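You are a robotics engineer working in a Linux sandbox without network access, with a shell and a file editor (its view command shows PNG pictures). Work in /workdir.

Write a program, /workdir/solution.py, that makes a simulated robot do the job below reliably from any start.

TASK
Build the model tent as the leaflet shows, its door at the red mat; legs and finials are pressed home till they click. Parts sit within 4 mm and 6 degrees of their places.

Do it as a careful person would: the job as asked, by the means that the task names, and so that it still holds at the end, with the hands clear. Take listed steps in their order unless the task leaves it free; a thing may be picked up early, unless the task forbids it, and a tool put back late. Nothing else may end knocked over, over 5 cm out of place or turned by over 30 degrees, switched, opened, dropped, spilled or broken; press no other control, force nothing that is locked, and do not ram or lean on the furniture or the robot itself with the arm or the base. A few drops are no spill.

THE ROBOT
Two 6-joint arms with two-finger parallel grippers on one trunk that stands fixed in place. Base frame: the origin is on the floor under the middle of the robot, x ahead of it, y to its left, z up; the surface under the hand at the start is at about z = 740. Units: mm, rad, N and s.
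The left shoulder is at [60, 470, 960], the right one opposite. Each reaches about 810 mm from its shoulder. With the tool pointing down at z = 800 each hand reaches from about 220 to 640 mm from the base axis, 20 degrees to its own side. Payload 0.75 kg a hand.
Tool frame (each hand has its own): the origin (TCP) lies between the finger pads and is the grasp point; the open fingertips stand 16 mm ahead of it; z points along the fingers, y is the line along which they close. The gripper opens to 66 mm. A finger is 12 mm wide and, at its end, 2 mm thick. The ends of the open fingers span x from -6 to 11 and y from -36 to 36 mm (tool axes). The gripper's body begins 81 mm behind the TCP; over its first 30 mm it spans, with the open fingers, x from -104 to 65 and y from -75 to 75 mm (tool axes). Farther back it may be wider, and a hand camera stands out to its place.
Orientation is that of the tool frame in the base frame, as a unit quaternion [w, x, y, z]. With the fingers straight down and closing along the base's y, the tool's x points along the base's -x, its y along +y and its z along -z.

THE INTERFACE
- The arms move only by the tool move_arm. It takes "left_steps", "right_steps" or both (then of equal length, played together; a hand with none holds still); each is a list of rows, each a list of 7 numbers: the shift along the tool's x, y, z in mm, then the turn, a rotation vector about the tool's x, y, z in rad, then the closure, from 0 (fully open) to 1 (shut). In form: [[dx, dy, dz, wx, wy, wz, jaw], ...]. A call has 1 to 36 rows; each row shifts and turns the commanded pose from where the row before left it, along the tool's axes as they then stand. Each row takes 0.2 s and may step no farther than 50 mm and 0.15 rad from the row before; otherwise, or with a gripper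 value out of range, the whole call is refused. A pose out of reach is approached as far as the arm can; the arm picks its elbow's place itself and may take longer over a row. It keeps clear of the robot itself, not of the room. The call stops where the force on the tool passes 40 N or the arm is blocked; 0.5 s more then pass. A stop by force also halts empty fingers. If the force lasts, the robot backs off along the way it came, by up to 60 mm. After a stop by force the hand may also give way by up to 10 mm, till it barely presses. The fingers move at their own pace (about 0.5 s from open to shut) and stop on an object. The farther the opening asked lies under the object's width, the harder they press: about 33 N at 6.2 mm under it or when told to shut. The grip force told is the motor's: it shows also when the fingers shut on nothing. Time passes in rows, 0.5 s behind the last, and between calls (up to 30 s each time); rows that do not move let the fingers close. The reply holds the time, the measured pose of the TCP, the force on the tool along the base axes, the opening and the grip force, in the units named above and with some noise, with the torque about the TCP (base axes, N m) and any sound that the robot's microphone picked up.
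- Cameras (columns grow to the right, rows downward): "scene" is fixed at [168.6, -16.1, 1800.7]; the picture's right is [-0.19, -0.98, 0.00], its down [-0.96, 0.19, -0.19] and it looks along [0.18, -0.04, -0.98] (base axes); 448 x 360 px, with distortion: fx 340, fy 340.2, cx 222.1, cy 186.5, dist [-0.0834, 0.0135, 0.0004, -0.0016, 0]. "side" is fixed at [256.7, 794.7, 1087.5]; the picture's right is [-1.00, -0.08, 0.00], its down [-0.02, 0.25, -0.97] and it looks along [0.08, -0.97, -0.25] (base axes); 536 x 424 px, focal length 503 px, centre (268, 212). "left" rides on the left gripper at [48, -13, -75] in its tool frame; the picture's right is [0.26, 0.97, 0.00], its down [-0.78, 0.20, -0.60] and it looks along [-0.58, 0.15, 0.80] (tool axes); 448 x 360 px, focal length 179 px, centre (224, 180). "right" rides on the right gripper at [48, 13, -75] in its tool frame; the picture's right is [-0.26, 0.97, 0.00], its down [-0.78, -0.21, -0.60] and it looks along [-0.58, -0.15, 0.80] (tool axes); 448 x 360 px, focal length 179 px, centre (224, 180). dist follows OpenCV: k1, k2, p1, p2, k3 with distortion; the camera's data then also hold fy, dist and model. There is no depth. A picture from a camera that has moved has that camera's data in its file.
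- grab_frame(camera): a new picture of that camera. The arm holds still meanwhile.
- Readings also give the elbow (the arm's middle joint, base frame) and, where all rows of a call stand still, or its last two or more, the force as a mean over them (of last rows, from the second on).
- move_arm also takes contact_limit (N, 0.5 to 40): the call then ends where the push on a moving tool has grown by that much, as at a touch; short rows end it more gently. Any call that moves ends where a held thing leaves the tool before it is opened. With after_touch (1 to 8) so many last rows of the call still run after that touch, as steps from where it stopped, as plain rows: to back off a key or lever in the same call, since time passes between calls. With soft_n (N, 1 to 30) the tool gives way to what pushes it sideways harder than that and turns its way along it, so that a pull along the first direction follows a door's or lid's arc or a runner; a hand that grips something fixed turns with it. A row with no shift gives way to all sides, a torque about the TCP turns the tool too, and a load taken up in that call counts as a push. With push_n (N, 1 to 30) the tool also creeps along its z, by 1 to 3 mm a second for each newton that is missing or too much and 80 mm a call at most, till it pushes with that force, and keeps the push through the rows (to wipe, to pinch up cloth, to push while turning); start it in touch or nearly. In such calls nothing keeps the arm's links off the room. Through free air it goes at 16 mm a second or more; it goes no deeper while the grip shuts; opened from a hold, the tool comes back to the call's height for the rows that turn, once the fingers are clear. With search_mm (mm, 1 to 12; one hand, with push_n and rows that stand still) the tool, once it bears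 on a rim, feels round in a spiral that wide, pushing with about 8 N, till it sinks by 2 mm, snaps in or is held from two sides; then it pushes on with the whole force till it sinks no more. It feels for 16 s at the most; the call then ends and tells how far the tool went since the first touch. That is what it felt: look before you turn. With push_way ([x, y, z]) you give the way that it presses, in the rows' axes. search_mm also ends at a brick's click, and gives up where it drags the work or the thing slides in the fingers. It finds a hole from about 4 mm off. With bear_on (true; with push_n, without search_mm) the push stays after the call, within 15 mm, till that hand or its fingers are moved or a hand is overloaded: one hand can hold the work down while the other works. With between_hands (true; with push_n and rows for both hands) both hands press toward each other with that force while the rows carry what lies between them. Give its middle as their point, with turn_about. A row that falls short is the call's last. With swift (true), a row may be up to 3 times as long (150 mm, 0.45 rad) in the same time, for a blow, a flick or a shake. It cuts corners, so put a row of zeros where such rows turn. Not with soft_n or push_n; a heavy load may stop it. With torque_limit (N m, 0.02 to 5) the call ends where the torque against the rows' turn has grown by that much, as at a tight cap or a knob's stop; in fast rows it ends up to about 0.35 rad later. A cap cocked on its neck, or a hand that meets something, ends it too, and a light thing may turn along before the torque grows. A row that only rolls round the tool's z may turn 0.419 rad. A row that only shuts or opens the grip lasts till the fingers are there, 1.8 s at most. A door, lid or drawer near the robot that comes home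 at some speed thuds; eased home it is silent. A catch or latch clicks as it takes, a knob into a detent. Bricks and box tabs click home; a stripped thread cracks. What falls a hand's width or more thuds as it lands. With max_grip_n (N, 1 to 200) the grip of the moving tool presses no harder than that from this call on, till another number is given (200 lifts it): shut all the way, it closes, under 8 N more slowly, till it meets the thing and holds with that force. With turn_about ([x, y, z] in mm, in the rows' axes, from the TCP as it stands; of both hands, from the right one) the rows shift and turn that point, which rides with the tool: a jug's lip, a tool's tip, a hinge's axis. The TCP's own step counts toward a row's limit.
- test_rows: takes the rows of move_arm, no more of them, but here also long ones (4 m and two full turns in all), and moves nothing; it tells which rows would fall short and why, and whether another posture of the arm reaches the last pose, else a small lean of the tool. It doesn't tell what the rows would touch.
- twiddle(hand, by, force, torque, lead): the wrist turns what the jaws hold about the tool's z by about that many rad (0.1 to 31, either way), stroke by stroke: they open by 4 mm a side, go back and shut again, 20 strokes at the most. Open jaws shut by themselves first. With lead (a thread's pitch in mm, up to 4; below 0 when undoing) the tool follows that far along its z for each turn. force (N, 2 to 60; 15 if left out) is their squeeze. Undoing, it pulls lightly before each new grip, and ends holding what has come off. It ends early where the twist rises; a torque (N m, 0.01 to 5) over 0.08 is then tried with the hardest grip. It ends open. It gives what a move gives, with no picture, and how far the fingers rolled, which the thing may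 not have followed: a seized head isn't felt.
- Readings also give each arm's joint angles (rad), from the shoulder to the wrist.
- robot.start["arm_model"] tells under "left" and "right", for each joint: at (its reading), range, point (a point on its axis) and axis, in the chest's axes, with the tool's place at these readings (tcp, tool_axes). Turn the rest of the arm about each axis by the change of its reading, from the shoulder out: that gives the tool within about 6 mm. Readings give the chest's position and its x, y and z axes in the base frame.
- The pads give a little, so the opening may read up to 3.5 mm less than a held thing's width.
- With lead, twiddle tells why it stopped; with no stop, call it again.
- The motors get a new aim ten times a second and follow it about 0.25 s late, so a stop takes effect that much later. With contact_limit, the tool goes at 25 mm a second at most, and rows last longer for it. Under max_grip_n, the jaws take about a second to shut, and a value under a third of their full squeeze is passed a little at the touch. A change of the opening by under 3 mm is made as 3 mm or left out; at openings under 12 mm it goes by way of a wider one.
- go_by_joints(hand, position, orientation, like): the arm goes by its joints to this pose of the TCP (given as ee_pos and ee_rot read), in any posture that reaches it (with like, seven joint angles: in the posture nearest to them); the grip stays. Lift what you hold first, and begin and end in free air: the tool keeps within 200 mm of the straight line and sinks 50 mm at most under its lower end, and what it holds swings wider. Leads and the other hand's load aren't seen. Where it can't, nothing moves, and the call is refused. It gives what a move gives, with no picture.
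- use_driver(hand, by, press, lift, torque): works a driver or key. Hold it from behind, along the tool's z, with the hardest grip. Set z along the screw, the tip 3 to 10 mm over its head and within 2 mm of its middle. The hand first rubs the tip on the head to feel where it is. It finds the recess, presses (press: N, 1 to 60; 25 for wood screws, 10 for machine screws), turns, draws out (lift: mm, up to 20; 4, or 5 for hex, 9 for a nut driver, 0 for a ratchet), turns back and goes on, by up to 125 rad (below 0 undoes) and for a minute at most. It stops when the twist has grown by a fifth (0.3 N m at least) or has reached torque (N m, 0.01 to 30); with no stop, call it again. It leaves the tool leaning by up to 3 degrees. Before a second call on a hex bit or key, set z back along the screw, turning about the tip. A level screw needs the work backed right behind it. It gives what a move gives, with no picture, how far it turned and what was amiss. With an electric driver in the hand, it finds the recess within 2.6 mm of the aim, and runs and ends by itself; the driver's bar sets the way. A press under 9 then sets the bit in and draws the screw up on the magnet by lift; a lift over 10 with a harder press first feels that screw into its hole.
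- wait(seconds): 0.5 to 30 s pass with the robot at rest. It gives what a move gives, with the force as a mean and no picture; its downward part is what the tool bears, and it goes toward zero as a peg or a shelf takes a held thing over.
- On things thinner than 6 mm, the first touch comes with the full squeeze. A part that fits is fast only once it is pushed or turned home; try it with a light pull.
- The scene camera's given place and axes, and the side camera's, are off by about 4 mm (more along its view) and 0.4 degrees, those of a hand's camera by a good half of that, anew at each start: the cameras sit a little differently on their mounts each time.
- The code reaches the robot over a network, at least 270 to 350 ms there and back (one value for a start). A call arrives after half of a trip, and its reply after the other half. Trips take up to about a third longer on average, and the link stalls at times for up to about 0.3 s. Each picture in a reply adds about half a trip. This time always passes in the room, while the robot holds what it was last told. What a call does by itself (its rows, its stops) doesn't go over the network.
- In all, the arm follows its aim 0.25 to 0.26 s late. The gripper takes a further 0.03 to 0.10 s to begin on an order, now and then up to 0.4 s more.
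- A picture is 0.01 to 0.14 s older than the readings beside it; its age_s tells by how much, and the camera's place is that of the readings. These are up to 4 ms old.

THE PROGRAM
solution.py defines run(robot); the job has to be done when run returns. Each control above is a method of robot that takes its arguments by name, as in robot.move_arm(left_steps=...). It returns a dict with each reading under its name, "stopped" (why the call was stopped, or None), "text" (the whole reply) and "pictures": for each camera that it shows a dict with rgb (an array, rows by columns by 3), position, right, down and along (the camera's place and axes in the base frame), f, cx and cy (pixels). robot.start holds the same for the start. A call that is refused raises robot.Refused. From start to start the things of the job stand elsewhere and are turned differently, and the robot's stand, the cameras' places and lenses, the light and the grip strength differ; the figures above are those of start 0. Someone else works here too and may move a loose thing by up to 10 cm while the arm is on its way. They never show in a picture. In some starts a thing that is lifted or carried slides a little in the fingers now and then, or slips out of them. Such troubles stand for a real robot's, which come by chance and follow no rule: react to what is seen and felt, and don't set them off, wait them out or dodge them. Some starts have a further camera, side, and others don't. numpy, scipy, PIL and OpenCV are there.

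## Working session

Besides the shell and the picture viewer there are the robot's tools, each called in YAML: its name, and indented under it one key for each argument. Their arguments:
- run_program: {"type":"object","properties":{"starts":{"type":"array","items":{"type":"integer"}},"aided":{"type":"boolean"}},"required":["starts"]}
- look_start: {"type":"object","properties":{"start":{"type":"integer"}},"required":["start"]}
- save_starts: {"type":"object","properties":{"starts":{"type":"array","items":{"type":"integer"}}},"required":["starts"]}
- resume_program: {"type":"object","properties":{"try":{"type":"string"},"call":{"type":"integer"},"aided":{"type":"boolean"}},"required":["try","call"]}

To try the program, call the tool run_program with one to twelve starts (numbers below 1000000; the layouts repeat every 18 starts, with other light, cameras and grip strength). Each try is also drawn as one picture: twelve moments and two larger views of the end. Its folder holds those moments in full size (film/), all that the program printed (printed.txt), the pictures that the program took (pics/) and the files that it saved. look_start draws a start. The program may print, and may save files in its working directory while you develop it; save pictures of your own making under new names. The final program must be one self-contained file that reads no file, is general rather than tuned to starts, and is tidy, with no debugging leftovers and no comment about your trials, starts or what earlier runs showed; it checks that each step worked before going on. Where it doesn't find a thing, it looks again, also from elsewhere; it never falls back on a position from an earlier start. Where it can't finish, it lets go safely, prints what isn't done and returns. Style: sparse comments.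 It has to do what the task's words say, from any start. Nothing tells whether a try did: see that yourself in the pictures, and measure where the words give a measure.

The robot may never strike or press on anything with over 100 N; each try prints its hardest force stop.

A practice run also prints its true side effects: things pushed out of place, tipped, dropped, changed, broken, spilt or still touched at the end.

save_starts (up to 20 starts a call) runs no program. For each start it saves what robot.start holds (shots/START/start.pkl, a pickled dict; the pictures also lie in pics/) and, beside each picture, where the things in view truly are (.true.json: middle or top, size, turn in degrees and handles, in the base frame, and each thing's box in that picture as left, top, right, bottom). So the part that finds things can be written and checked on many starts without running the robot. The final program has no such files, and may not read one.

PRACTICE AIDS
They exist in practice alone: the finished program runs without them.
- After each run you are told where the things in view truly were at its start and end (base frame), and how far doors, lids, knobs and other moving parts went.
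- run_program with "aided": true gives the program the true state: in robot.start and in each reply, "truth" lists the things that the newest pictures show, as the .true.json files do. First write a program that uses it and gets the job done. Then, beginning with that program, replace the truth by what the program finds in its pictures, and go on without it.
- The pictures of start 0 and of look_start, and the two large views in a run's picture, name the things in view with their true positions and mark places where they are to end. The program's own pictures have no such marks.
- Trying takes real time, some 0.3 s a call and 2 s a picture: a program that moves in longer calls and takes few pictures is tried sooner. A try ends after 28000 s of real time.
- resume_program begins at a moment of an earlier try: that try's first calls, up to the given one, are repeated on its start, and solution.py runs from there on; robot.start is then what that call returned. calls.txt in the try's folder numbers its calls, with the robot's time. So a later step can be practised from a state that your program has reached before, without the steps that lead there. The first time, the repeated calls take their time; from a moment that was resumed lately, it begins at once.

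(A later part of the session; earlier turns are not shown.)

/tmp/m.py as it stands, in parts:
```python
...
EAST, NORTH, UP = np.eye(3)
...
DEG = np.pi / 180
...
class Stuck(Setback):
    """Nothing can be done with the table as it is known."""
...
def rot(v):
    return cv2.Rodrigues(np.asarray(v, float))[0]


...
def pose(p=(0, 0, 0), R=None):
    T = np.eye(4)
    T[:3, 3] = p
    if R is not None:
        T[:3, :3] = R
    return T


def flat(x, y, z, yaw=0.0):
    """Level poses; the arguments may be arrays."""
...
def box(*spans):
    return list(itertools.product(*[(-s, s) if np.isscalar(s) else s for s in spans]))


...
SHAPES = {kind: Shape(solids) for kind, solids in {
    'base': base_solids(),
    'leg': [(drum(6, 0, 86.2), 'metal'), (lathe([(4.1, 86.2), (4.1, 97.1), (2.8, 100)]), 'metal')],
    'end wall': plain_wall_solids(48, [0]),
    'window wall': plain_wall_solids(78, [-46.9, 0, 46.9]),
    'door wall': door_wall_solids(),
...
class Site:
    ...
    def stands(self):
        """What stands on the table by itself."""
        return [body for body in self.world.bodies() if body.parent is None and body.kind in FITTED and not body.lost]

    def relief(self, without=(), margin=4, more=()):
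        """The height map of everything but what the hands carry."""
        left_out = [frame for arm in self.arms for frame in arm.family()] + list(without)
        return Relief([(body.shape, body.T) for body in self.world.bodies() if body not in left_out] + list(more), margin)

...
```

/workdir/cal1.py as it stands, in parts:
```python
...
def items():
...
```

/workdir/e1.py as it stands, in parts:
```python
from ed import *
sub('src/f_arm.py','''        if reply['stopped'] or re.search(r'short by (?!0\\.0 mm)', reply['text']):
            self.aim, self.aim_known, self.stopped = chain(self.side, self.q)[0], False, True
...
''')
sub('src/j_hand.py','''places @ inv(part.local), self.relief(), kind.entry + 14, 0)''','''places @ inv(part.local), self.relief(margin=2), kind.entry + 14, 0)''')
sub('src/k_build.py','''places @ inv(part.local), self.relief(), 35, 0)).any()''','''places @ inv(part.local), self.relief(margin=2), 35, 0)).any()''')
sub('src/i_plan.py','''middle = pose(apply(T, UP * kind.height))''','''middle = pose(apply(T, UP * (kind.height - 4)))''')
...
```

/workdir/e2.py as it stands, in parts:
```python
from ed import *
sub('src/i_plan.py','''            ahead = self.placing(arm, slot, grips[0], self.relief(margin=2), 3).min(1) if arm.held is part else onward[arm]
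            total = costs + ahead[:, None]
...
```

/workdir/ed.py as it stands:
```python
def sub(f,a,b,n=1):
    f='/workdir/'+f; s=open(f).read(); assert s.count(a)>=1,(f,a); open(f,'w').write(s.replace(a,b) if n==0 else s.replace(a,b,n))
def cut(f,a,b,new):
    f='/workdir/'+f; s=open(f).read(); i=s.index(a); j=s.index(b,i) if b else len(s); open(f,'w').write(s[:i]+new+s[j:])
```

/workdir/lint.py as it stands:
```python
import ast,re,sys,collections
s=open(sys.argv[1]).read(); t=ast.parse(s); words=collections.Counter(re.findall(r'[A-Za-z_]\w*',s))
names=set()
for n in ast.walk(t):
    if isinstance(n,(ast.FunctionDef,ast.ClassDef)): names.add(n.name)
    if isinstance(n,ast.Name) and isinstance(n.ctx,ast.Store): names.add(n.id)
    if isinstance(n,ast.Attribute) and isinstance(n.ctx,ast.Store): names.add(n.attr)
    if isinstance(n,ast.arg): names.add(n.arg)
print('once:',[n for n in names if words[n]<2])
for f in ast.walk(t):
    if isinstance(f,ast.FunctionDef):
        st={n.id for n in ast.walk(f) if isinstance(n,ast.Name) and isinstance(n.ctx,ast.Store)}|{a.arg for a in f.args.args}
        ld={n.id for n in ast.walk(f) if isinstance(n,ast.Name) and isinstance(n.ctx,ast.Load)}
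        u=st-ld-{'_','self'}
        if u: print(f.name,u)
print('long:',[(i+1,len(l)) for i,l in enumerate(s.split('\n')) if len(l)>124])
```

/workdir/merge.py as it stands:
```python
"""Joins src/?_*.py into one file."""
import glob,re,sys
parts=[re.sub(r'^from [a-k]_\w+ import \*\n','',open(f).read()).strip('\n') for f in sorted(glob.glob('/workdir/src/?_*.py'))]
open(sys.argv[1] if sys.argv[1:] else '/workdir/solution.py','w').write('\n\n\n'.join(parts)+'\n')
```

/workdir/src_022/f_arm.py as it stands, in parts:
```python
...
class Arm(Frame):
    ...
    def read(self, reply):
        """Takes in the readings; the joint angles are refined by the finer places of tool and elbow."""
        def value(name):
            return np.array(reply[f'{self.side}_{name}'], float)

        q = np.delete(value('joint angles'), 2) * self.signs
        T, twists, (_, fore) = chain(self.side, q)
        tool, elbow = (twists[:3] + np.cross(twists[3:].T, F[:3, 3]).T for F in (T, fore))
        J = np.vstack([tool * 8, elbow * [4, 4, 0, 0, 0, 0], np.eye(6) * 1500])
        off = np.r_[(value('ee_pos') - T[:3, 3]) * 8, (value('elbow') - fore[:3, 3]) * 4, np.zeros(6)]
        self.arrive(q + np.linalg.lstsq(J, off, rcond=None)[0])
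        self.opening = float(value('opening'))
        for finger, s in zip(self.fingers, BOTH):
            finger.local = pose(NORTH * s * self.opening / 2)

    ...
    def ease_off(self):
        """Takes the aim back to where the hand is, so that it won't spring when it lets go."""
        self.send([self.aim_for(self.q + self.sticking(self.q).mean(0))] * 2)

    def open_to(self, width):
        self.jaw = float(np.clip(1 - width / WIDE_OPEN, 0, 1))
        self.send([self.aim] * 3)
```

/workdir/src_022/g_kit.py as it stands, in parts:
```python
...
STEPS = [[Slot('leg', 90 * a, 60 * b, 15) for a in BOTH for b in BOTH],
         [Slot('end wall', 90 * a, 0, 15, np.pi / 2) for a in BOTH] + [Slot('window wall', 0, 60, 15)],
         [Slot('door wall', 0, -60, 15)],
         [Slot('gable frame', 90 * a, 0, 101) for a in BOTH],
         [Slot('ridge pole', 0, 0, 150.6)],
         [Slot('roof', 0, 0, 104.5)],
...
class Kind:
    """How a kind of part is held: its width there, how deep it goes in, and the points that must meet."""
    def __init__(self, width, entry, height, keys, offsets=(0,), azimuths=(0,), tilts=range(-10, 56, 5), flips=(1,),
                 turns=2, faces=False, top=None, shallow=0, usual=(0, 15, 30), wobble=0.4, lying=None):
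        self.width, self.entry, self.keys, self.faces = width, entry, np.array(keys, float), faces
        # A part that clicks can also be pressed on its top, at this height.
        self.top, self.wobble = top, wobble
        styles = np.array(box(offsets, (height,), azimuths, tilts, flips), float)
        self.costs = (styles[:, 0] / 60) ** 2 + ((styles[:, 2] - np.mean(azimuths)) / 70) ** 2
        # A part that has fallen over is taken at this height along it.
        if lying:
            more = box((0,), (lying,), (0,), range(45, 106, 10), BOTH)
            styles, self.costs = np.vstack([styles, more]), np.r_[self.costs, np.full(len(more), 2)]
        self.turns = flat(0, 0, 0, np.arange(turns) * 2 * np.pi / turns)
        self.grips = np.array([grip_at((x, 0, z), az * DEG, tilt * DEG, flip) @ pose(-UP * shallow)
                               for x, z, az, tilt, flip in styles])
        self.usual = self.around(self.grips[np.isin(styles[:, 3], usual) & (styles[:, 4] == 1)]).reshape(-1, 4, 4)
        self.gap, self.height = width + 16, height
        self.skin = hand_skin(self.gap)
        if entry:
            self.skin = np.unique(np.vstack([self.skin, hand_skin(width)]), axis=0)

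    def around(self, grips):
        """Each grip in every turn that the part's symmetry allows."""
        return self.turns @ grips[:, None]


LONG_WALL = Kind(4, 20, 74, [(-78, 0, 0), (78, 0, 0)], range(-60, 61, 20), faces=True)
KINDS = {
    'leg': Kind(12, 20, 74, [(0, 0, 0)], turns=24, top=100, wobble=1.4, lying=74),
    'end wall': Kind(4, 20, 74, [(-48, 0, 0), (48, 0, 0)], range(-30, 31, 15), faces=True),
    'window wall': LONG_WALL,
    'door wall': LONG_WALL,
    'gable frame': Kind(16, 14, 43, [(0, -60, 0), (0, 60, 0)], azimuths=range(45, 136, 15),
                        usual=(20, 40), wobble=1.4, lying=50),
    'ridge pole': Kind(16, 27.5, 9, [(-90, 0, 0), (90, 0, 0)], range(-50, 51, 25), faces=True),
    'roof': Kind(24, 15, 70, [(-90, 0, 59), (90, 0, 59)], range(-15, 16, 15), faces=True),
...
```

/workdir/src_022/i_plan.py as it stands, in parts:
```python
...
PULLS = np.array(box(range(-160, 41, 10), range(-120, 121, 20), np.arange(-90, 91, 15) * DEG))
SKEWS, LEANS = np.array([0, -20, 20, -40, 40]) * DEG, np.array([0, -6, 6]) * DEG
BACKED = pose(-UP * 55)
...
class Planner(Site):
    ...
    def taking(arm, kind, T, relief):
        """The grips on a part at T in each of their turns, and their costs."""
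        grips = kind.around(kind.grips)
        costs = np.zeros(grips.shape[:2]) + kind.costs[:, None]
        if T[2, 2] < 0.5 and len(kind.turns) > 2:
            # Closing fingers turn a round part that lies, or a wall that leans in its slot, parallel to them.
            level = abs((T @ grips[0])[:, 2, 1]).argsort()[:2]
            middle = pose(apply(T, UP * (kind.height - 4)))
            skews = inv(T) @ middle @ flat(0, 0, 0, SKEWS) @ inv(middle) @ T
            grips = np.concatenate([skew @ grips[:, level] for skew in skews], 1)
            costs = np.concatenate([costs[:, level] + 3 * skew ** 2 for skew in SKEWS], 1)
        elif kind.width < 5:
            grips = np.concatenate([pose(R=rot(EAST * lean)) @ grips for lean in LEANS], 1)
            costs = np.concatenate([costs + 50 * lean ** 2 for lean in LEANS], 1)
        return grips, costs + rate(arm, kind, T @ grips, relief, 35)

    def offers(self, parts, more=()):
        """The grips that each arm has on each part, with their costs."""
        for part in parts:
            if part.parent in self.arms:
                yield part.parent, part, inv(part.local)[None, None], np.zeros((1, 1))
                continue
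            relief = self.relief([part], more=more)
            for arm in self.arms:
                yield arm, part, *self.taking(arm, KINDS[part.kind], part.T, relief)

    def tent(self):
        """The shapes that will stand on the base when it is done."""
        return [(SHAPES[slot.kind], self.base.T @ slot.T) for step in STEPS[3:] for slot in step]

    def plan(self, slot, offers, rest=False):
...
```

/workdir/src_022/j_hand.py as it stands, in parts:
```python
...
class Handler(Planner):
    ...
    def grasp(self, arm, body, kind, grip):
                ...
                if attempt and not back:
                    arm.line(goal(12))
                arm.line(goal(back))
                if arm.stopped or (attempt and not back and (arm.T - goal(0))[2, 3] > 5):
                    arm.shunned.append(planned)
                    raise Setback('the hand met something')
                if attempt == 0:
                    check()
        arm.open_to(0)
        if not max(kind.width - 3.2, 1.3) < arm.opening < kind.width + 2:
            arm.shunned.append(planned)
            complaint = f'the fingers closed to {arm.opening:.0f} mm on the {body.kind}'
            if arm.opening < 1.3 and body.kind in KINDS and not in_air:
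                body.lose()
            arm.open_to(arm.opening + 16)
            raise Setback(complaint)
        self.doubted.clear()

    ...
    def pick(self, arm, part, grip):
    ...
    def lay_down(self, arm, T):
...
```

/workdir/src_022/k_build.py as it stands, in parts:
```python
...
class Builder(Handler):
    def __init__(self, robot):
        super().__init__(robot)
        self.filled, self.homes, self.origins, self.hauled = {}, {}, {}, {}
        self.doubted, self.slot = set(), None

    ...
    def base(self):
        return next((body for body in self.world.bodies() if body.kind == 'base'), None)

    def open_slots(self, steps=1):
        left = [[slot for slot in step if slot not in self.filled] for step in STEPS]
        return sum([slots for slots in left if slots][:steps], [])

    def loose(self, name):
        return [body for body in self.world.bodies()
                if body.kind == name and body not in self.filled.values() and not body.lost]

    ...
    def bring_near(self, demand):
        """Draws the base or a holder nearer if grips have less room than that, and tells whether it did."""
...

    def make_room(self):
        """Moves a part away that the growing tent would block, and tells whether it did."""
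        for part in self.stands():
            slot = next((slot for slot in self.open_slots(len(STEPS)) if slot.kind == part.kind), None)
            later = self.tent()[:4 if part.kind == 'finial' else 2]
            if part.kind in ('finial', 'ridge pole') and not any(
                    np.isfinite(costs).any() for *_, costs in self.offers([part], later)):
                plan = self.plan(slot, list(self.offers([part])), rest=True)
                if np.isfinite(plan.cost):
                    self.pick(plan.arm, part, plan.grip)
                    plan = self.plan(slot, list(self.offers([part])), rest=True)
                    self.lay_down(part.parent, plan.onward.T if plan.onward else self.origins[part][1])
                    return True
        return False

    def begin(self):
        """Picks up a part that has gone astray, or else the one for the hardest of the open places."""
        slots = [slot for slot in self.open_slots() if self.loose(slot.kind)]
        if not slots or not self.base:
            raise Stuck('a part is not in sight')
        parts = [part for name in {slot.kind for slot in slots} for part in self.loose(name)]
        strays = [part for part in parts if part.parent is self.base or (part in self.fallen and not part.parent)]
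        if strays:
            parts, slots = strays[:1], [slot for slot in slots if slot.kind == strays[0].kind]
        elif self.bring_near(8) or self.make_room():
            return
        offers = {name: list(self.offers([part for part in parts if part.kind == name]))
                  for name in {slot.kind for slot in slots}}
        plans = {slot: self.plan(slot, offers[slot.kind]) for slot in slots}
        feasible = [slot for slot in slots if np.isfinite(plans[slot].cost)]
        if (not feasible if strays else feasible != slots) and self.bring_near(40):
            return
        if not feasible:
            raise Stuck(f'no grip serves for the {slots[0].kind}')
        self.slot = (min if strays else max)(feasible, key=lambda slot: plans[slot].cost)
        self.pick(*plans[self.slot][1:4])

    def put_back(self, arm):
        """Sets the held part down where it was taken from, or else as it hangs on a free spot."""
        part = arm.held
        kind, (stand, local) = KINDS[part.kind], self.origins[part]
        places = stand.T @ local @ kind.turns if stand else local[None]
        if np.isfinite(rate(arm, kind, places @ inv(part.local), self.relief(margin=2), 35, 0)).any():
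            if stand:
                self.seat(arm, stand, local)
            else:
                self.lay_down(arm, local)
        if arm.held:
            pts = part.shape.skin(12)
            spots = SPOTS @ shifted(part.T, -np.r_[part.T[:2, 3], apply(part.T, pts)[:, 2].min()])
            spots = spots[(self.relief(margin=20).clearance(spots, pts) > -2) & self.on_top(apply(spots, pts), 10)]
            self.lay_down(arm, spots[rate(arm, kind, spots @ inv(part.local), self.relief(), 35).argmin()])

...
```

```bash
cd /workdir && cat > e3.py <<'E'
from ed import *
sub('src/g_kit.py','''turns=2, faces=False, top=None, shallow=0, usual=(0, 15, 30), wobble=0.4, lying=None):''','''turns=2, faces=False, top=None, shallow=0, usual=(0, 15, 30), wobble=0.4, lying=None, lean=0):''')
sub('src/g_kit.py','''        self.usual = self.around(self.grips[np.isin(styles[:, 3], usual) & (styles[:, 4] == 1)]).reshape(-1, 4, 4)
        self.gap, self.height = width + 16, height
''','''        self.handy = self.costs < 1.5
        self.usual = self.around(self.grips[self.handy & np.isin(styles[:, 3], usual) & (styles[:, 4] == 1)]).reshape(-1, 4, 4)
        self.gap, self.height, self.leans = width + 16, height, np.arange(-lean, lean + 1, 6) * DEG
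''')
sub('src/g_kit.py',"range(-60, 61, 20), faces=True)","range(-60, 61, 20), faces=True, lean=6)")
sub('src/g_kit.py',"range(-30, 31, 15), faces=True)","range(-30, 31, 15), faces=True, lean=6)")
sub('src/g_kit.py',"Kind(16, 27.5, 9, [(-90, 0, 0), (90, 0, 0)], range(-50, 51, 25), faces=True)","Kind(16, 27.5, 10, [(-90, 0, 0), (90, 0, 0)], (-80, -50, -25, 0, 25, 50, 80), faces=True, lean=12)")
sub('src/i_plan.py',"SKEWS, LEANS = np.array([0, -20, 20, -40, 40]) * DEG, np.array([0, -6, 6]) * DEG","SKEWS = np.array([0, -20, 20, -40, 40]) * DEG")
sub('src/i_plan.py','''            # Closing fingers turn a round part that lies, or a wall that leans in its slot, parallel to them.
''','')
sub('src/i_plan.py','''        """The grips on a part at T in each of their turns, and their costs."""''','''        """The grips on a part at T with their costs, also skewed or leaning ones that closing fingers make square."""''')
sub('src/i_plan.py','''        elif kind.width < 5:
            grips = np.concatenate([pose(R=rot(EAST * lean)) @ grips for lean in LEANS], 1)
            costs = np.concatenate([costs + 50 * lean ** 2 for lean in LEANS], 1)
''','''        else:
            leans = [pose(UP * abs(lean) * kind.gap / 2, rot(EAST * lean)) for lean in kind.leans]
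            grips = np.concatenate([lean @ grips for lean in leans], 1)
            costs = np.concatenate([costs + 50 * lean ** 2 for lean in kind.leans], 1)
''')
sub('src/i_plan.py','''    def offers(self, parts, more=()):''','''    def offers(self, parts, more=(), margin=4):''')
sub('src/i_plan.py','''self.relief([part], more=more)''','''self.relief([part], margin, more)''')
sub('src/i_plan.py','''        """The shapes that will stand on the base when it is done."""
        return [(SHAPES[slot.kind], self.base.T @ slot.T) for step in STEPS[3:] for slot in step]
''','''        """The shapes that will stand on the base when it is done, each set a little outward to every side."""
        return [(SHAPES[slot.kind], self.base.T @ flat(x, y, 0) @ slot.T)
                for step in STEPS[3:6] for slot in step for x, y in box(4, 4)]
''')
cut('src/k_build.py','    def make_room(self):','    def put_back(self, arm):','''    def make_room(self):
        """Moves a part away that the growing tent would block, and tells whether it did."""
        for part in self.stands():
            if part.kind not in ('finial', 'ridge pole') or part in self.cleared:
                continue
            later = [thing for thing in self.tent() if part.kind == 'finial' or thing[0] is SHAPES['gable frame']]
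            if not any(np.isfinite(costs[KINDS[part.kind].handy]).any() for *_, costs in self.offers([part], later)):
                slot = next(slot for slot in self.open_slots(len(STEPS)) if slot.kind == part.kind)
                plan = self.plan(slot, list(self.offers([part])), rest=True)
                if np.isfinite(plan.cost):
                    self.pick(plan.arm, part, plan.grip)
                    plan = self.plan(slot, list(self.offers([part])), rest=True)
                    self.lay_down(part.parent, plan.onward.T if plan.onward else self.origins[part][1])
                    self.cleared.add(part)
                    return True
        return False

    def plans(self, slots, parts, margin=4):
        """The places for which one of the parts can be fetched, each with its plan."""
        offers = {name: list(self.offers([part for part in parts if part.kind == name], margin=margin))
                  for name in {part.kind for part in parts}}
        plans = {slot: self.plan(slot, offers[slot.kind]) for slot in slots if slot.kind in offers}
        return {slot: plan for slot, plan in plans.items() if np.isfinite(plan.cost)}

    def begin(self):
        """Picks up a part that has gone astray, or else the one for the hardest of the open places."""
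        slots = [slot for slot in self.open_slots() if self.loose(slot.kind)]
        if not slots or not self.base:
            raise Stuck('a part is not in sight')
        parts = [part for name in {slot.kind for slot in slots} for part in self.loose(name)]
        strays = [part for part in parts if part.parent is self.base or (part in self.fallen and not part.parent)]
        plans, choose = self.plans(slots, strays), min
        if not plans:
            if self.bring_near(8) or self.make_room():
                return
            plans, choose = self.plans(slots, parts), max
            if len(plans) < len(slots) and self.bring_near(40):
                return
            plans = plans or self.plans(slots, parts, 2)
        if not plans:
            raise Stuck(f'no grip serves for the {slots[0].kind}')
        self.slot = choose(plans, key=lambda slot: plans[slot].cost)
        self.pick(*plans[self.slot][1:4])

''')
sub('src/k_build.py',"self.doubted, self.slot = set(), None","self.doubted, self.cleared, self.slot = set(), set(), None")
sub('src/f_arm.py',"""        self.opening = float(value('opening'))
""","""        self.opening, self.force = float(value('opening')), value('contact_force')
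""")
sub('src/j_hand.py',"""        arm.open_to(0)
        if not max(""","""        if arm.force[2] > 12:
            arm.ease_off()
        arm.open_to(0)
        if not max(""")
E
python e3.py; python merge.py /tmp/m.py && python lint.py /tmp/m.py; grep -n "contact_force" paper.py | head -3
(timeout 550 python t_dis.py ridge_pole 10 > /tmp/a1.txt 2>&1 & timeout 550 python t_dis.py finial 10 > /tmp/a2.txt 2>&1; wait); cat /tmp/a1.txt /tmp/a2.txt | cut -c1-220
```

```text
once: ['run']
long: [(1123, 127), (1528, 125)]
12:        return {side+'_joint angles':np.insert(q*a.signs,2,0),side+'_ee_pos':T[:3,3],side+'_elbow':f[:3,3],side+'_contact_force':np.zeros(3),side+'_torque':0,'left_opening':9,'right_opening':9,side+'_opening':max(66*(1-a.jaw),s.width if a.jaw>.99 else 0),'stopped':None,'text':s.text}
ridge pole stuck 0 of 170 layouts 17
6 X[-206.  177.]@[ 669. -138.]
9 X[-81. 111.]@[358. -67.]
finial stuck 2 of 170 layouts 17
```

```bash
cd /workdir && python - <<'E'
from ed import *
sub('src/g_kit.py','''        self.usual = self.around(self.grips[self.handy & np.isin(styles[:, 3], usual) & (styles[:, 4] == 1)]).reshape(-1, 4, 4)
''','''        usual = self.handy & np.isin(styles[:, 3], usual) & (styles[:, 4] == 1)
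        self.usual = self.around(self.grips[usual]).reshape(-1, 4, 4)
''')
E
python merge.py /tmp/m.py; sed -n 1529p /tmp/m.py; timeout 200 python t_dis.py roof 10 | cut -c1-200; timeout 370 ./pa.sh 0 0 1 2 3 4 5 6 7 8 9 10 11 12 13 14 15 16 17 | cut -c1-230
```

```text
            for T in places[np.argsort(places[:, 2, 3] / 20 - np.minimum(room, 60))[:min((room > 25 - 2 * slack).sum(), 8)]]:
17 X[-169. -301.]@[674. 438.] X[-163. -249.]@[672. 386.]
roof stuck 2 of 170 layouts 17
0 left 0 risks 0 calls 278  cpu 17 LAY_DOWN right [ 353. -348. 747.] tilt95;
1 left 0 risks 0 calls 287  cpu 20 HAND_OVER right [380. -90. 800.];
2 left 0 risks 0 calls 302  cpu 20 HAUL base left [-40. 20.] turn -15;HAND_OVER right [380. -90. 800.];
3 left 0 risks 0 calls 301  cpu 17 HAUL base left [-30. 60.] turn 0;HAND_OVER right [440. 0. 850.];
4 left 0 risks 0 calls 304  cpu 19 HAUL base right [-50. 40.] turn -45;HAND_OVER right [260. 90. 800.];
5 left 0 risks 0 calls 286  cpu 16 HAND_OVER left [440. 90. 850.];
6 left 0 risks 0 calls 300  cpu 16 HAUL base left [-80. 40.] turn -30;HAND_OVER right [260. -90. 850.];HAND_OVER right [380. -90. 850.];
7 left 0 risks 0 calls 285  cpu 19 HAND_OVER right [260. 90. 850.];
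8 left 0 risks 0 calls 293  cpu 16 HAUL base left [-80. 40.] turn -75;HAND_OVER right [380. 0. 900.];
9 left 0 risks 0 calls 286  cpu 16 HAND_OVER right [380. -90. 800.];
10 left 0 risks 0 calls 282  cpu 17 HAND_OVER right [440. 0. 850.];
11 left 0 risks 0 calls 305  cpu 21 HAUL base left [-40. 40.] turn 0;HAUL wall holder right [-20. 0.] turn -15;HAND_OVER right [260. 90. 850.];
12 left 0 risks 0 calls 283  cpu 16 HAND_OVER left [440. 90. 850.];
13 left 0 risks 0 calls 288  cpu 18 HAND_OVER right [260. 90. 800.];
14 left 0 risks 0 calls 273  cpu 18 
15 left 0 risks 0 calls 273  cpu 18 
16 left 0 risks 0 calls 306  cpu 18 HAUL base left [-40. 20.] turn 0;HAND_OVER right [440. 0. 850.];HAND_OVER right [380. 0. 900.];
17 left 0 risks 0 calls 355  cpu 22 HAUL base left [-70. 60.] turn 90;HAND_OVER right [260. 90. 800.];HAND_OVER right [440. 0. 900.];HAND_OVER right [260. -90. 900.];LAY_DOWN right [360. -93. 747.] tilt95;LAY_DOWN right [372. -87.
```

```bash
cd /workdir && python - <<'E'
from ed import *
sub('src/i_plan.py','''            for T in places[np.argsort(places[:, 2, 3] / 20 - np.minimum(room, 60))[:min((room > 25 - 2 * slack).sum(), 8)]]:
''','''            order = np.argsort(places[:, 2, 3] / 20 - np.minimum(room, 60))
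            for T in places[order[:min((room > 25 - 2 * slack).sum(), 8)]]:
''')
E
python merge.py && python lint.py solution.py; cp solution.py sol_023.py; ./pa.sh 0 1 9 | cut -c1-200
```

```text
once: ['run']
long: []
1 left 0 risks 0 calls 287  cpu 20 HAND_OVER right [380. -90. 800.];
9 left 0 risks 0 calls 286  cpu 17 HAND_OVER right [380. -90. 800.];
```

run_program:
  starts: [180,181,182,183,184,186,188,189,191,195,196,197]
  aided: false

```text
start 180: the program ran to its end; ended at 1281 s after 578 calls; force stops 0; side effects: none; picture: runs/023_start180/film.png
truly, at the start (base frame, mm): model base middle [456.0, -87.0, 757.0], turned -32.0 degrees; end wall middle [490.0, -346.0, 791.0], turned -87.0 degrees; end wall middle [528.0, -344.0, 791.0], turned -87.0 degrees; door wall middle [566.0, -342.0, 791.0], turned -87.0 degrees; window wall middle [604.0, -340.0, 791.0], turned -87.0 degrees; gable frame middle [261.0, 208.0, 788.0], turned -5.0 degrees; gable frame middle [312.0, 203.0, 788.0], turned -5.0 degrees; ridge pole middle [352.0, -387.0, 746.0], turned -76.0 degrees; striped roof middle [519.0, 206.0, 778.0], turned 97.0 degrees; tent leg middle [253.0, -76.0, 800.0], turned -84.0 degrees; tent leg middle [258.0, -118.0, 800.0], turned -84.0 degrees; tent leg middle [263.0, -159.0, 800.0], turned -84.0 degrees; tent leg middle [268.0, -201.0, 800.0], turned -84.0 degrees; finial middle [290.0, -328.0, 748.0], turned 42.0 degrees; finial middle [222.0, -361.0, 748.0], turned -132.0 degrees; leg holder middle [260.0, -138.0, 753.0], turned -84.0 degrees
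truly, at the end (base frame, mm): model base middle [456.0, -87.0, 757.0], turned -32.0 degrees; end wall middle [379.0, -40.0, 796.0], turned 58.0 degrees; end wall middle [532.0, -135.0, 796.0], turned 58.0 degrees; door wall middle [424.0, -138.0, 796.0], turned -32.0 degrees; window wall middle [487.0, -36.0, 796.0], turned 148.0 degrees; gable frame middle [532.0, -134.0, 879.0], turned -32.0 degrees; gable frame middle [379.0, -40.0, 879.0], turned 148.0 degrees; ridge pole middle [455.0, -87.0, 896.0], turned -32.0 degrees; striped roof middle [456.0, -86.0, 883.0], turned 148.0 degrees; tent leg middle [564.0, -83.0, 805.0], turned -12.0 degrees; tent leg middle [411.0, 11.0, 805.0], turned 11.0 degrees; tent leg middle [501.0, -185.0, 805.0], turned 145.0 degrees; tent leg middle [348.0, -91.0, 805.0], turned -117.0 degrees; finial middle [379.0, -39.0, 919.0], turned -154.0 degrees; finial middle [532.0, -134.0, 919.0], turned -110.0 degrees; gable holder middle [285.0, 204.0, 751.0], turned -95.0 degrees
Setback: the finial has moved
The tent is built.

start 181: the program ran to its end; ended at 1189 s after 492 calls; force stops 0; side effects: none; picture: runs/023_start181/film.png
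truly, at the start (base frame, mm): model base middle [464.0, 64.0, 757.0], turned -92.0 degrees; end wall middle [471.0, -232.0, 791.0], turned -112.0 degrees; end wall middle [506.0, -246.0, 791.0], turned -112.0 degrees; door wall middle [541.0, -260.0, 791.0], turned -112.0 degrees; window wall middle [576.0, -275.0, 791.0], turned -112.0 degrees; gable frame middle [343.0, 331.0, 788.0], turned 21.0 degrees; gable frame middle [391.0, 350.0, 788.0], turned 21.0 degrees; ridge pole middle [489.0, -113.0, 746.0], turned 177.0 degrees; striped roof middle [538.0, 430.0, 778.0], turned -89.0 degrees; tent leg middle [312.0, 181.0, 800.0], turned -105.0 degrees; tent leg middle [301.0, 141.0, 800.0], turned -105.0 degrees; tent leg middle [290.0, 100.0, 800.0], turned -105.0 degrees; tent leg middle [279.0, 59.0, 800.0], turned -105.0 degrees; finial middle [278.0, -47.0, 748.0], turned -80.0 degrees; finial middle [296.0, -121.0, 748.0], turned -30.0 degrees; leg holder middle [295.0, 120.0, 753.0], turned -105.0 degrees
truly, at the end (base frame, mm): model base middle [462.0, 65.0, 757.0], turned -93.0 degrees; end wall middle [465.0, 155.0, 796.0], turned -3.0 degrees; end wall middle [458.0, -25.0, 796.0], turned 177.0 degrees; door wall middle [403.0, 69.0, 796.0], turned -93.0 degrees; window wall middle [522.0, 61.0, 796.0], turned -93.0 degrees; gable frame middle [466.0, 155.0, 879.0], turned 87.0 degrees; gable frame middle [458.0, -25.0, 879.0], turned 87.0 degrees; ridge pole middle [462.0, 65.0, 896.0], turned -92.0 degrees; striped roof middle [461.0, 65.0, 883.0], turned 87.0 degrees; tent leg middle [406.0, 157.0, 805.0], turned -46.0 degrees; tent leg middle [526.0, 152.0, 805.0], turned 179.0 degrees; tent leg middle [398.0, -22.0, 805.0], turned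 163.0 degrees; tent leg middle [518.0, -28.0, 805.0], turned 178.0 degrees; finial middle [466.0, 154.0, 919.0], turned 67.0 degrees; finial middle [458.0, -25.0, 919.0], turned -88.0 degrees; gable holder middle [368.0, 342.0, 751.0], turned -69.0 degrees
Setback: the finial has moved
The tent is built.

start 182: the program ran to its end; ended at 1179 s after 492 calls; force stops 0; side effects: none; picture: runs/023_start182/film.png
truly, at the start (base frame, mm): model base middle [527.0, 40.0, 757.0], turned -77.0 degrees; end wall middle [486.0, -247.0, 791.0], turned -120.0 degrees; end wall middle [519.0, -266.0, 791.0], turned -120.0 degrees; door wall middle [551.0, -286.0, 791.0], turned -120.0 degrees; window wall middle [584.0, -305.0, 791.0], turned -120.0 degrees; gable frame middle [299.0, 237.0, 788.0], turned -13.0 degrees; gable frame middle [350.0, 225.0, 788.0], turned -13.0 degrees; ridge pole middle [326.0, -303.0, 746.0], turned 69.0 degrees; striped roof middle [584.0, 390.0, 778.0], turned 113.0 degrees; tent leg middle [276.0, 98.0, 800.0], turned -90.0 degrees; tent leg middle [276.0, 56.0, 800.0], turned -90.0 degrees; tent leg middle [276.0, 14.0, 800.0], turned -90.0 degrees; tent leg middle [276.0, -28.0, 800.0], turned -90.0 degrees; finial middle [384.0, -134.0, 748.0], turned -164.0 degrees; finial middle [274.0, -162.0, 748.0], turned 92.0 degrees; gable holder middle [325.0, 231.0, 751.0], turned -103.0 degrees
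truly, at the end (base frame, mm): model base middle [525.0, 40.0, 757.0], turned -78.0 degrees; end wall middle [507.0, 128.0, 796.0], turned 12.0 degrees; end wall middle [543.0, -48.0, 796.0], turned -168.0 degrees; door wall middle [467.0, 29.0, 796.0], turned -78.0 degrees; window wall middle [584.0, 53.0, 796.0], turned -78.0 degrees; gable frame middle [507.0, 128.0, 879.0], turned -78.0 degrees; gable frame middle [544.0, -49.0, 879.0], turned 102.0 degrees; ridge pole middle [525.0, 39.0, 896.0], turned -78.0 degrees; striped roof middle [526.0, 39.0, 883.0], turned 102.0 degrees; tent leg middle [448.0, 116.0, 805.0], turned 176.0 degrees; tent leg middle [485.0, -60.0, 805.0], turned -138.0 degrees; tent leg middle [565.0, 141.0, 805.0], turned -154.0 degrees; tent leg middle [603.0, -35.0, 805.0], turned 176.0 degrees; finial middle [544.0, -50.0, 919.0], turned 155.0 degrees; finial middle [507.0, 127.0, 919.0], turned -110.0 degrees; gable holder middle [325.0, 231.0, 751.0], turned -103.0 degrees
The tent is built.

start 183: the program ran to its end; ended at 1419 s after 600 calls; force stops 0; side effects: none; picture: runs/023_start183/film.png
truly, at the start (base frame, mm): model base middle [498.0, 35.0, 757.0], turned 12.0 degrees; end wall middle [394.0, -285.0, 791.0], turned -114.0 degrees; end wall middle [429.0, -301.0, 791.0], turned -114.0 degrees; door wall middle [463.0, -317.0, 791.0], turned -114.0 degrees; window wall middle [498.0, -332.0, 791.0], turned -114.0 degrees; gable frame middle [314.0, 282.0, 788.0], turned 28.0 degrees; gable frame middle [360.0, 307.0, 788.0], turned 28.0 degrees; ridge pole middle [507.0, -109.0, 746.0], turned 179.0 degrees; striped roof middle [542.0, 338.0, 778.0], turned 83.0 degrees; tent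 leg middle [291.0, 155.0, 800.0], turned -88.0 degrees; tent leg middle [292.0, 113.0, 800.0], turned -88.0 degrees; tent leg middle [293.0, 71.0, 800.0], turned -88.0 degrees; tent leg middle [294.0, 29.0, 800.0], turned -88.0 degrees; finial middle [290.0, -101.0, 748.0], turned 146.0 degrees; finial middle [563.0, -167.0, 748.0], turned -130.0 degrees; gable holder middle [337.0, 294.0, 751.0], turned -62.0 degrees
truly, at the end (base frame, mm): model base middle [464.0, 60.0, 757.0], turned 62.0 degrees; end wall middle [506.0, 139.0, 796.0], turned -28.0 degrees; end wall middle [422.0, -20.0, 796.0], turned -28.0 degrees; door wall middle [516.0, 31.0, 796.0], turned -118.0 degrees; window wall middle [411.0, 88.0, 796.0], turned -118.0 degrees; gable frame middle [507.0, 139.0, 879.0], turned 62.0 degrees; gable frame middle [421.0, -20.0, 879.0], turned -118.0 degrees; ridge pole middle [464.0, 59.0, 896.0], turned -119.0 degrees; striped roof middle [465.0, 60.0, 883.0], turned 62.0 degrees; tent leg middle [454.0, 167.0, 805.0], turned -164.0 degrees; tent leg middle [368.0, 9.0, 805.0], turned 46.0 degrees; tent leg middle [474.0, -48.0, 805.0], turned -103.0 degrees; tent leg middle [559.0, 110.0, 805.0], turned -165.0 degrees; finial middle [507.0, 139.0, 919.0], turned -139.0 degrees; finial middle [421.0, -20.0, 919.0], turned -57.0 degrees; gable holder middle [339.0, 291.0, 751.0], turned -63.0 degrees
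Setback: the finial has moved
Setback: the finial does not go in
Setback: the finial has moved
The tent is built.

start 184: the program ran to its end; ended at 1338 s after 534 calls; force stops 0; side effects: none; picture: runs/023_start184/film.png
truly, at the start (base frame, mm): model base middle [506.0, -55.0, 757.0], turned -52.0 degrees; end wall middle [436.0, -335.0, 791.0], turned -83.0 degrees; end wall middle [473.0, -331.0, 791.0], turned -83.0 degrees; door wall middle [511.0, -326.0, 791.0], turned -83.0 degrees; window wall middle [549.0, -321.0, 791.0], turned -83.0 degrees; gable frame middle [333.0, 250.0, 788.0], turned 3.0 degrees; gable frame middle [384.0, 253.0, 788.0], turned 3.0 degrees; ridge pole middle [350.0, -429.0, 746.0], turned -112.0 degrees; striped roof middle [635.0, 294.0, 778.0], turned -14.0 degrees; tent leg middle [296.0, 68.0, 800.0], turned -99.0 degrees; tent leg middle [290.0, 26.0, 800.0], turned -99.0 degrees; tent leg middle [284.0, -15.0, 800.0], turned -99.0 degrees; tent leg middle [278.0, -57.0, 800.0], turned -99.0 degrees; finial middle [274.0, -225.0, 748.0], turned -49.0 degrees; finial middle [627.0, -378.0, 748.0], turned -146.0 degrees; leg holder middle [287.0, 6.0, 753.0], turned -99.0 degrees
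truly, at the end (base frame, mm): model base middle [456.0, -16.0, 757.0], turned -95.0 degrees; end wall middle [464.0, 74.0, 796.0], turned -5.0 degrees; end wall middle [448.0, -106.0, 796.0], turned -5.0 degrees; door wall middle [396.0, -12.0, 796.0], turned 85.0 degrees; window wall middle [516.0, -22.0, 796.0], turned -95.0 degrees; gable frame middle [464.0, 74.0, 879.0], turned -95.0 degrees; gable frame middle [448.0, -106.0, 879.0], turned 85.0 degrees; ridge pole middle [456.0, -16.0, 896.0], turned 85.0 degrees; striped roof middle [456.0, -15.0, 883.0], turned -95.0 degrees; tent leg middle [524.0, 68.0, 805.0], turned 21.0 degrees; tent leg middle [508.0, -111.0, 805.0], turned -128.0 degrees; tent leg middle [404.0, 79.0, 805.0], turned -111.0 degrees; tent leg middle [388.0, -100.0, 805.0], turned -79.0 degrees; finial middle [448.0, -106.0, 919.0], turned -53.0 degrees; finial middle [464.0, 74.0, 919.0], turned 174.0 degrees; gable holder middle [358.0, 251.0, 751.0], turned -87.0 degrees
Setback: the finial does not reach its place in this grip
The tent is built.

start 186: the program ran to its end; ended at 1506 s after 680 calls; force stops 1, the hardest at 40 N; side effects: none; picture: runs/023_start186/film.png
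truly, at the start (base frame, mm): model base middle [515.0, 15.0, 757.0], turned 174.0 degrees; end wall middle [403.0, -209.0, 791.0], turned -75.0 degrees; end wall middle [439.0, -199.0, 791.0], turned -75.0 degrees; door wall middle [476.0, -189.0, 791.0], turned -75.0 degrees; window wall middle [513.0, -179.0, 791.0], turned -75.0 degrees; gable frame middle [302.0, 282.0, 788.0], turned -16.0 degrees; gable frame middle [352.0, 268.0, 788.0], turned -16.0 degrees; ridge pole middle [448.0, -339.0, 746.0], turned 164.0 degrees; striped roof middle [551.0, 277.0, 778.0], turned -95.0 degrees; tent leg middle [282.0, 2.0, 800.0], turned -87.0 degrees; tent leg middle [284.0, -39.0, 800.0], turned -87.0 degrees; tent leg middle [287.0, -81.0, 800.0], turned -87.0 degrees; tent leg middle [289.0, -123.0, 800.0], turned -87.0 degrees; finial middle [600.0, -167.0, 748.0], turned -73.0 degrees; finial middle [577.0, -261.0, 748.0], turned 122.0 degrees; gable holder middle [327.0, 275.0, 751.0], turned -106.0 degrees
truly, at the end (base frame, mm): model base middle [441.0, 57.0, 757.0], turned 146.0 degrees; end wall middle [365.0, 106.0, 796.0], turned -124.0 degrees; end wall middle [516.0, 8.0, 796.0], turned -124.0 degrees; door wall middle [474.0, 106.0, 796.0], turned -34.0 degrees; window wall middle [408.0, 6.0, 796.0], turned 146.0 degrees; gable frame middle [516.0, 6.0, 879.0], turned -34.0 degrees; gable frame middle [366.0, 106.0, 879.0], turned 146.0 degrees; ridge pole middle [441.0, 56.0, 896.0], turned 146.0 degrees; striped roof middle [442.0, 56.0, 883.0], turned -33.0 degrees; tent leg middle [549.0, 57.0, 805.0], turned 25.0 degrees; tent leg middle [482.0, -43.0, 805.0], turned -17.0 degrees; tent leg middle [399.0, 156.0, 805.0], turned -153.0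 degrees; tent leg middle [332.0, 57.0, 805.0], turned 178.0 degrees; finial middle [517.0, 6.0, 919.0], turned -128.0 degrees; finial middle [366.0, 106.0, 919.0], turned -171.0 degrees; gable holder middle [328.0, 274.0, 751.0], turned -105.0 degrees
Setback: the finial does not go in
The tent is built.

start 188: the program ran to its end; ended at 1290 s after 559 calls; force stops 0; side effects: none; picture: runs/023_start188/film.png
truly, at the start (base frame, mm): model base middle [583.0, -57.0, 757.0], turned -180.0 degrees; end wall middle [526.0, -345.0, 791.0], turned -99.0 degrees; end wall middle [563.0, -352.0, 791.0], turned -99.0 degrees; door wall middle [601.0, -358.0, 791.0], turned -99.0 degrees; window wall middle [638.0, -364.0, 791.0], turned -99.0 degrees; gable frame middle [332.0, 200.0, 788.0], turned -4.0 degrees; gable frame middle [384.0, 196.0, 788.0], turned -4.0 degrees; ridge pole middle [373.0, -481.0, 746.0], turned 65.0 degrees; striped roof middle [638.0, 257.0, 778.0], turned 97.0 degrees; tent leg middle [374.0, -62.0, 800.0], turned -72.0 degrees; tent leg middle [387.0, -102.0, 800.0], turned -72.0 degrees; tent leg middle [401.0, -142.0, 800.0], turned -72.0 degrees; tent leg middle [414.0, -182.0, 800.0], turned -72.0 degrees; finial middle [587.0, -233.0, 748.0], turned -162.0 degrees; finial middle [385.0, -307.0, 748.0], turned 26.0 degrees; gable holder middle [358.0, 198.0, 751.0], turned -94.0 degrees
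truly, at the end (base frame, mm): model base middle [507.0, -15.0, 757.0], turned 109.0 degrees; end wall middle [536.0, -101.0, 796.0], turned -161.0 degrees; end wall middle [477.0, 69.0, 796.0], turned -161.0 degrees; door wall middle [564.0, 5.0, 796.0], turned -71.0 degrees; window wall middle [451.0, -36.0, 796.0], turned -71.0 degrees; gable frame middle [537.0, -100.0, 879.0], turned -71.0 degrees; gable frame middle [478.0, 69.0, 879.0], turned -71.0 degrees; ridge pole middle [507.0, -15.0, 896.0], turned -71.0 degrees; striped roof middle [508.0, -16.0, 883.0], turned 109.0 degrees; tent leg middle [593.0, -81.0, 805.0], turned -24.0 degrees; tent leg middle [534.0, 89.0, 805.0], turned -84.0 degrees; tent leg middle [421.0, 50.0, 805.0], turned 18.0 degrees; tent leg middle [480.0, -120.0, 805.0], turned -176.0 degrees; finial middle [478.0, 69.0, 919.0], turned -152.0 degrees; finial middle [537.0, -100.0, 919.0], turned -102.0 degrees; gable holder middle [358.0, 198.0, 751.0], turned -94.0 degrees
The tent is built.

start 189: the program ran to its end; ended at 1422 s after 620 calls; force stops 0; side effects: none; picture: runs/023_start189/film.png
truly, at the start (base frame, mm): model base middle [469.0, 17.0, 757.0], turned 92.0 degrees; end wall middle [429.0, -306.0, 791.0], turned -72.0 degrees; end wall middle [466.0, -294.0, 791.0], turned -72.0 degrees; door wall middle [502.0, -282.0, 791.0], turned -72.0 degrees; window wall middle [538.0, -271.0, 791.0], turned -72.0 degrees; gable frame middle [270.0, 246.0, 788.0], turned -1.0 degrees; gable frame middle [322.0, 246.0, 788.0], turned -1.0 degrees; ridge pole middle [289.0, -299.0, 746.0], turned -60.0 degrees; striped roof middle [548.0, 291.0, 778.0], turned 83.0 degrees; tent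 leg middle [239.0, 106.0, 800.0], turned -52.0 degrees; tent leg middle [265.0, 73.0, 800.0], turned -52.0 degrees; tent leg middle [291.0, 40.0, 800.0], turned -52.0 degrees; tent leg middle [317.0, 7.0, 800.0], turned -52.0 degrees; finial middle [306.0, -130.0, 748.0], turned -176.0 degrees; finial middle [368.0, -145.0, 748.0], turned 92.0 degrees; gable holder middle [296.0, 246.0, 751.0], turned -91.0 degrees
truly, at the end (base frame, mm): model base middle [469.0, 17.0, 757.0], turned 92.0 degrees; end wall middle [465.0, 107.0, 796.0], turned 2.0 degrees; end wall middle [472.0, -73.0, 796.0], turned 2.0 degrees; door wall middle [529.0, 18.0, 796.0], turned -88.0 degrees; window wall middle [409.0, 13.0, 796.0], turned -88.0 degrees; gable frame middle [466.0, 107.0, 879.0], turned -88.0 degrees; gable frame middle [473.0, -72.0, 879.0], turned 92.0 degrees; ridge pole middle [469.0, 18.0, 896.0], turned -88.0 degrees; striped roof middle [469.0, 19.0, 883.0], turned 92.0 degrees; tent leg middle [525.0, 110.0, 805.0], turned 118.0 degrees; tent leg middle [406.0, 105.0, 805.0], turned -118.0 degrees; tent leg middle [413.0, -75.0, 805.0], turned -28.0 degrees; tent leg middle [533.0, -70.0, 805.0], turned -147.0 degrees; finial middle [466.0, 107.0, 919.0], turned -154.0 degrees; finial middle [473.0, -71.0, 919.0], turned 128.0 degrees; gable holder middle [296.0, 246.0, 751.0], turned -91.0 degrees
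Setback: the finial has moved
Setback: the finial does not go in
Setback: the finial has moved
The tent is built.

start 191: the program ran to its end; ended at 1327 s after 551 calls; force stops 0; side effects: none; picture: runs/023_start191/film.png
truly, at the start (base frame, mm): model base middle [491.0, 12.0, 757.0], turned -169.0 degrees; end wall middle [545.0, -304.0, 791.0], turned -76.0 degrees; end wall middle [582.0, -295.0, 791.0], turned -76.0 degrees; door wall middle [619.0, -286.0, 791.0], turned -76.0 degrees; window wall middle [656.0, -276.0, 791.0], turned -76.0 degrees; gable frame middle [310.0, 263.0, 788.0], turned 12.0 degrees; gable frame middle [361.0, 274.0, 788.0], turned 12.0 degrees; ridge pole middle [337.0, -263.0, 746.0], turned -59.0 degrees; striped roof middle [607.0, 282.0, 778.0], turned 114.0 degrees; tent leg middle [281.0, 96.0, 800.0], turned -88.0 degrees; tent leg middle [282.0, 54.0, 800.0], turned -88.0 degrees; tent leg middle [283.0, 12.0, 800.0], turned -88.0 degrees; tent leg middle [284.0, -30.0, 800.0], turned -88.0 degrees; finial middle [421.0, -139.0, 748.0], turned 128.0 degrees; finial middle [543.0, -150.0, 748.0], turned 121.0 degrees; leg holder middle [282.0, 33.0, 753.0], turned -88.0 degrees
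truly, at the end (base frame, mm): model base middle [455.0, 48.0, 757.0], turned -168.0 degrees; end wall middle [543.0, 65.0, 796.0], turned -79.0 degrees; end wall middle [367.0, 30.0, 796.0], turned -78.0 degrees; door wall middle [442.0, 107.0, 796.0], turned -168.0 degrees; window wall middle [468.0, -10.0, 796.0], turned -168.0 degrees; gable frame middle [366.0, 30.0, 879.0], turned 12.0 degrees; gable frame middle [542.0, 66.0, 879.0], turned 12.0 degrees; ridge pole middle [454.0, 48.0, 896.0], turned -168.0 degrees; striped roof middle [454.0, 47.0, 883.0], turned -168.0 degrees; tent leg middle [531.0, 125.0, 805.0], turned 26.0 degrees; tent leg middle [355.0, 89.0, 805.0], turned -156.0 degrees; tent leg middle [379.0, -29.0, 805.0], turned -107.0 degrees; tent leg middle [555.0, 7.0, 805.0], turned 176.0 degrees; finial middle [541.0, 66.0, 919.0], turned -96.0 degrees; finial middle [365.0, 30.0, 919.0], turned -50.0 degrees; gable holder middle [337.0, 267.0, 751.0], turned -78.0 degrees
The tent is built.

start 195: the program ran to its end; ended at 1136 s after 467 calls; force stops 0; side effects: none; picture: runs/023_start195/film.png
truly, at the start (base frame, mm): model base middle [470.0, -166.0, 757.0], turned -98.0 degrees; end wall middle [403.0, -455.0, 791.0], turned -72.0 degrees; end wall middle [440.0, -443.0, 791.0], turned -72.0 degrees; door wall middle [476.0, -431.0, 791.0], turned -72.0 degrees; window wall middle [512.0, -419.0, 791.0], turned -72.0 degrees; gable frame middle [249.0, 114.0, 788.0], turned 18.0 degrees; gable frame middle [298.0, 130.0, 788.0], turned 18.0 degrees; ridge pole middle [277.0, -329.0, 746.0], turned 85.0 degrees; striped roof middle [451.0, 111.0, 778.0], turned -83.0 degrees; tent leg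 middle [241.0, -50.0, 800.0], turned -99.0 degrees; tent leg middle [234.0, -91.0, 800.0], turned -99.0 degrees; tent leg middle [227.0, -133.0, 800.0], turned -99.0 degrees; tent leg middle [221.0, -174.0, 800.0], turned -99.0 degrees; finial middle [335.0, -268.0, 748.0], turned 99.0 degrees; finial middle [333.0, -510.0, 748.0], turned 76.0 degrees; gable holder middle [274.0, 122.0, 751.0], turned -72.0 degrees
truly, at the end (base frame, mm): model base middle [470.0, -166.0, 757.0], turned -98.0 degrees; end wall middle [457.0, -255.0, 796.0], turned -8.0 degrees; end wall middle [481.0, -77.0, 796.0], turned 172.0 degrees; door wall middle [410.0, -157.0, 796.0], turned 82.0 degrees; window wall middle [529.0, -174.0, 796.0], turned -98.0 degrees; gable frame middle [482.0, -78.0, 879.0], turned -98.0 degrees; gable frame middle [457.0, -256.0, 879.0], turned -98.0 degrees; ridge pole middle [470.0, -167.0, 896.0], turned -98.0 degrees; striped roof middle [470.0, -167.0, 883.0], turned -98.0 degrees; tent leg middle [542.0, -85.0, 805.0], turned -40.0 degrees; tent leg middle [423.0, -68.0, 805.0], turned 157.0 degrees; tent leg middle [398.0, -246.0, 805.0], turned -98.0 degrees; tent leg middle [516.0, -263.0, 805.0], turned 7.0 degrees; finial middle [482.0, -79.0, 919.0], turned -166.0 degrees; finial middle [457.0, -257.0, 919.0], turned 160.0 degrees; wall holder middle [459.0, -437.0, 752.0], turned -72.0 degrees
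Setback: the finial has moved
The tent is built.

start 196: the program ran to its end; ended at 1412 s after 581 calls; force stops 0; side effects: none; picture: runs/023_start196/film.png
truly, at the start (base frame, mm): model base middle [511.0, 11.0, 757.0], turned -79.0 degrees; end wall middle [426.0, -315.0, 791.0], turned -76.0 degrees; end wall middle [463.0, -306.0, 791.0], turned -76.0 degrees; door wall middle [500.0, -297.0, 791.0], turned -76.0 degrees; window wall middle [537.0, -288.0, 791.0], turned -76.0 degrees; gable frame middle [280.0, 248.0, 788.0], turned 10.0 degrees; gable frame middle [331.0, 257.0, 788.0], turned 10.0 degrees; ridge pole middle [320.0, -270.0, 746.0], turned 102.0 degrees; striped roof middle [497.0, 268.0, 778.0], turned -1.0 degrees; tent leg middle [275.0, 103.0, 800.0], turned -89.0 degrees; tent leg middle [276.0, 61.0, 800.0], turned -89.0 degrees; tent leg middle [277.0, 19.0, 800.0], turned -89.0 degrees; tent leg middle [278.0, -23.0, 800.0], turned -89.0 degrees; finial middle [657.0, -286.0, 748.0], turned -2.0 degrees; finial middle [356.0, -105.0, 748.0], turned 65.0 degrees; gable holder middle [306.0, 252.0, 751.0], turned -80.0 degrees
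truly, at the end (base frame, mm): model base middle [475.0, 33.0, 757.0], turned -78.0 degrees; end wall middle [457.0, 121.0, 796.0], turned 12.0 degrees; end wall middle [494.0, -55.0, 796.0], turned 12.0 degrees; door wall middle [416.0, 21.0, 796.0], turned 102.0 degrees; window wall middle [533.0, 47.0, 796.0], turned -78.0 degrees; gable frame middle [455.0, 122.0, 879.0], turned -78.0 degrees; gable frame middle [494.0, -54.0, 879.0], turned 102.0 degrees; ridge pole middle [474.0, 34.0, 896.0], turned -77.0 degrees; striped roof middle [475.0, 35.0, 883.0], turned -78.0 degrees; tent leg middle [397.0, 108.0, 805.0], turned -155.0 degrees; tent leg middle [514.0, 134.0, 805.0], turned 102.0 degrees; tent leg middle [435.0, -67.0, 805.0], turned -105.0 degrees; tent leg middle [552.0, -42.0, 805.0], turned 162.0 degrees; finial middle [455.0, 122.0, 919.0], turned -149.0 degrees; finial middle [493.0, -52.0, 919.0], turned -89.0 degrees; gable holder middle [307.0, 252.0, 751.0], turned -81.0 degrees
Setback: the ridge pole is not where it was
The tent is built.

start 197: the program ran to its end; ended at 1414 s after 586 calls; force stops 0; side effects: none; picture: runs/023_start197/film.png
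truly, at the start (base frame, mm): model base middle [593.0, 81.0, 757.0], turned 103.0 degrees; end wall middle [567.0, -237.0, 791.0], turned -99.0 degrees; end wall middle [604.0, -243.0, 791.0], turned -99.0 degrees; door wall middle [642.0, -249.0, 791.0], turned -99.0 degrees; window wall middle [679.0, -255.0, 791.0], turned -99.0 degrees; gable frame middle [385.0, 356.0, 788.0], turned 15.0 degrees; gable frame middle [436.0, 370.0, 788.0], turned 15.0 degrees; ridge pole middle [487.0, -331.0, 746.0], turned 93.0 degrees; striped roof middle [611.0, 385.0, 778.0], turned -83.0 degrees; tent leg middle [364.0, 122.0, 800.0], turned -76.0 degrees; tent leg middle [374.0, 81.0, 800.0], turned -76.0 degrees; tent leg middle [383.0, 40.0, 800.0], turned -76.0 degrees; tent leg middle [393.0, -1.0, 800.0], turned -76.0 degrees; finial middle [367.0, -191.0, 748.0], turned -48.0 degrees; finial middle [323.0, -246.0, 748.0], turned 88.0 degrees; leg holder middle [378.0, 60.0, 753.0], turned -76.0 degrees
truly, at the end (base frame, mm): model base middle [529.0, 121.0, 757.0], turned 90.0 degrees; end wall middle [530.0, 211.0, 796.0], turned 0.0 degrees; end wall middle [529.0, 31.0, 796.0], turned 0.0 degrees; door wall middle [589.0, 123.0, 796.0], turned -90.0 degrees; window wall middle [469.0, 120.0, 796.0], turned -90.0 degrees; gable frame middle [529.0, 210.0, 879.0], turned -90.0 degrees; gable frame middle [529.0, 30.0, 879.0], turned 90.0 degrees; ridge pole middle [529.0, 120.0, 896.0], turned 90.0 degrees; striped roof middle [528.0, 120.0, 883.0], turned -90.0 degrees; tent leg middle [589.0, 31.0, 805.0], turned 1.0 degrees; tent leg middle [469.0, 31.0, 805.0], turned 13.0 degrees; tent leg middle [589.0, 211.0, 805.0], turned 2.0 degrees; tent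 leg middle [469.0, 211.0, 805.0], turned 49.0 degrees; finial middle [529.0, 210.0, 919.0], turned -163.0 degrees; finial middle [529.0, 30.0, 919.0], turned -169.0 degrees; gable holder middle [412.0, 363.0, 751.0], turned -75.0 degrees
Setback: the finial has moved
Setback: the finial has moved
The tent is built.
```

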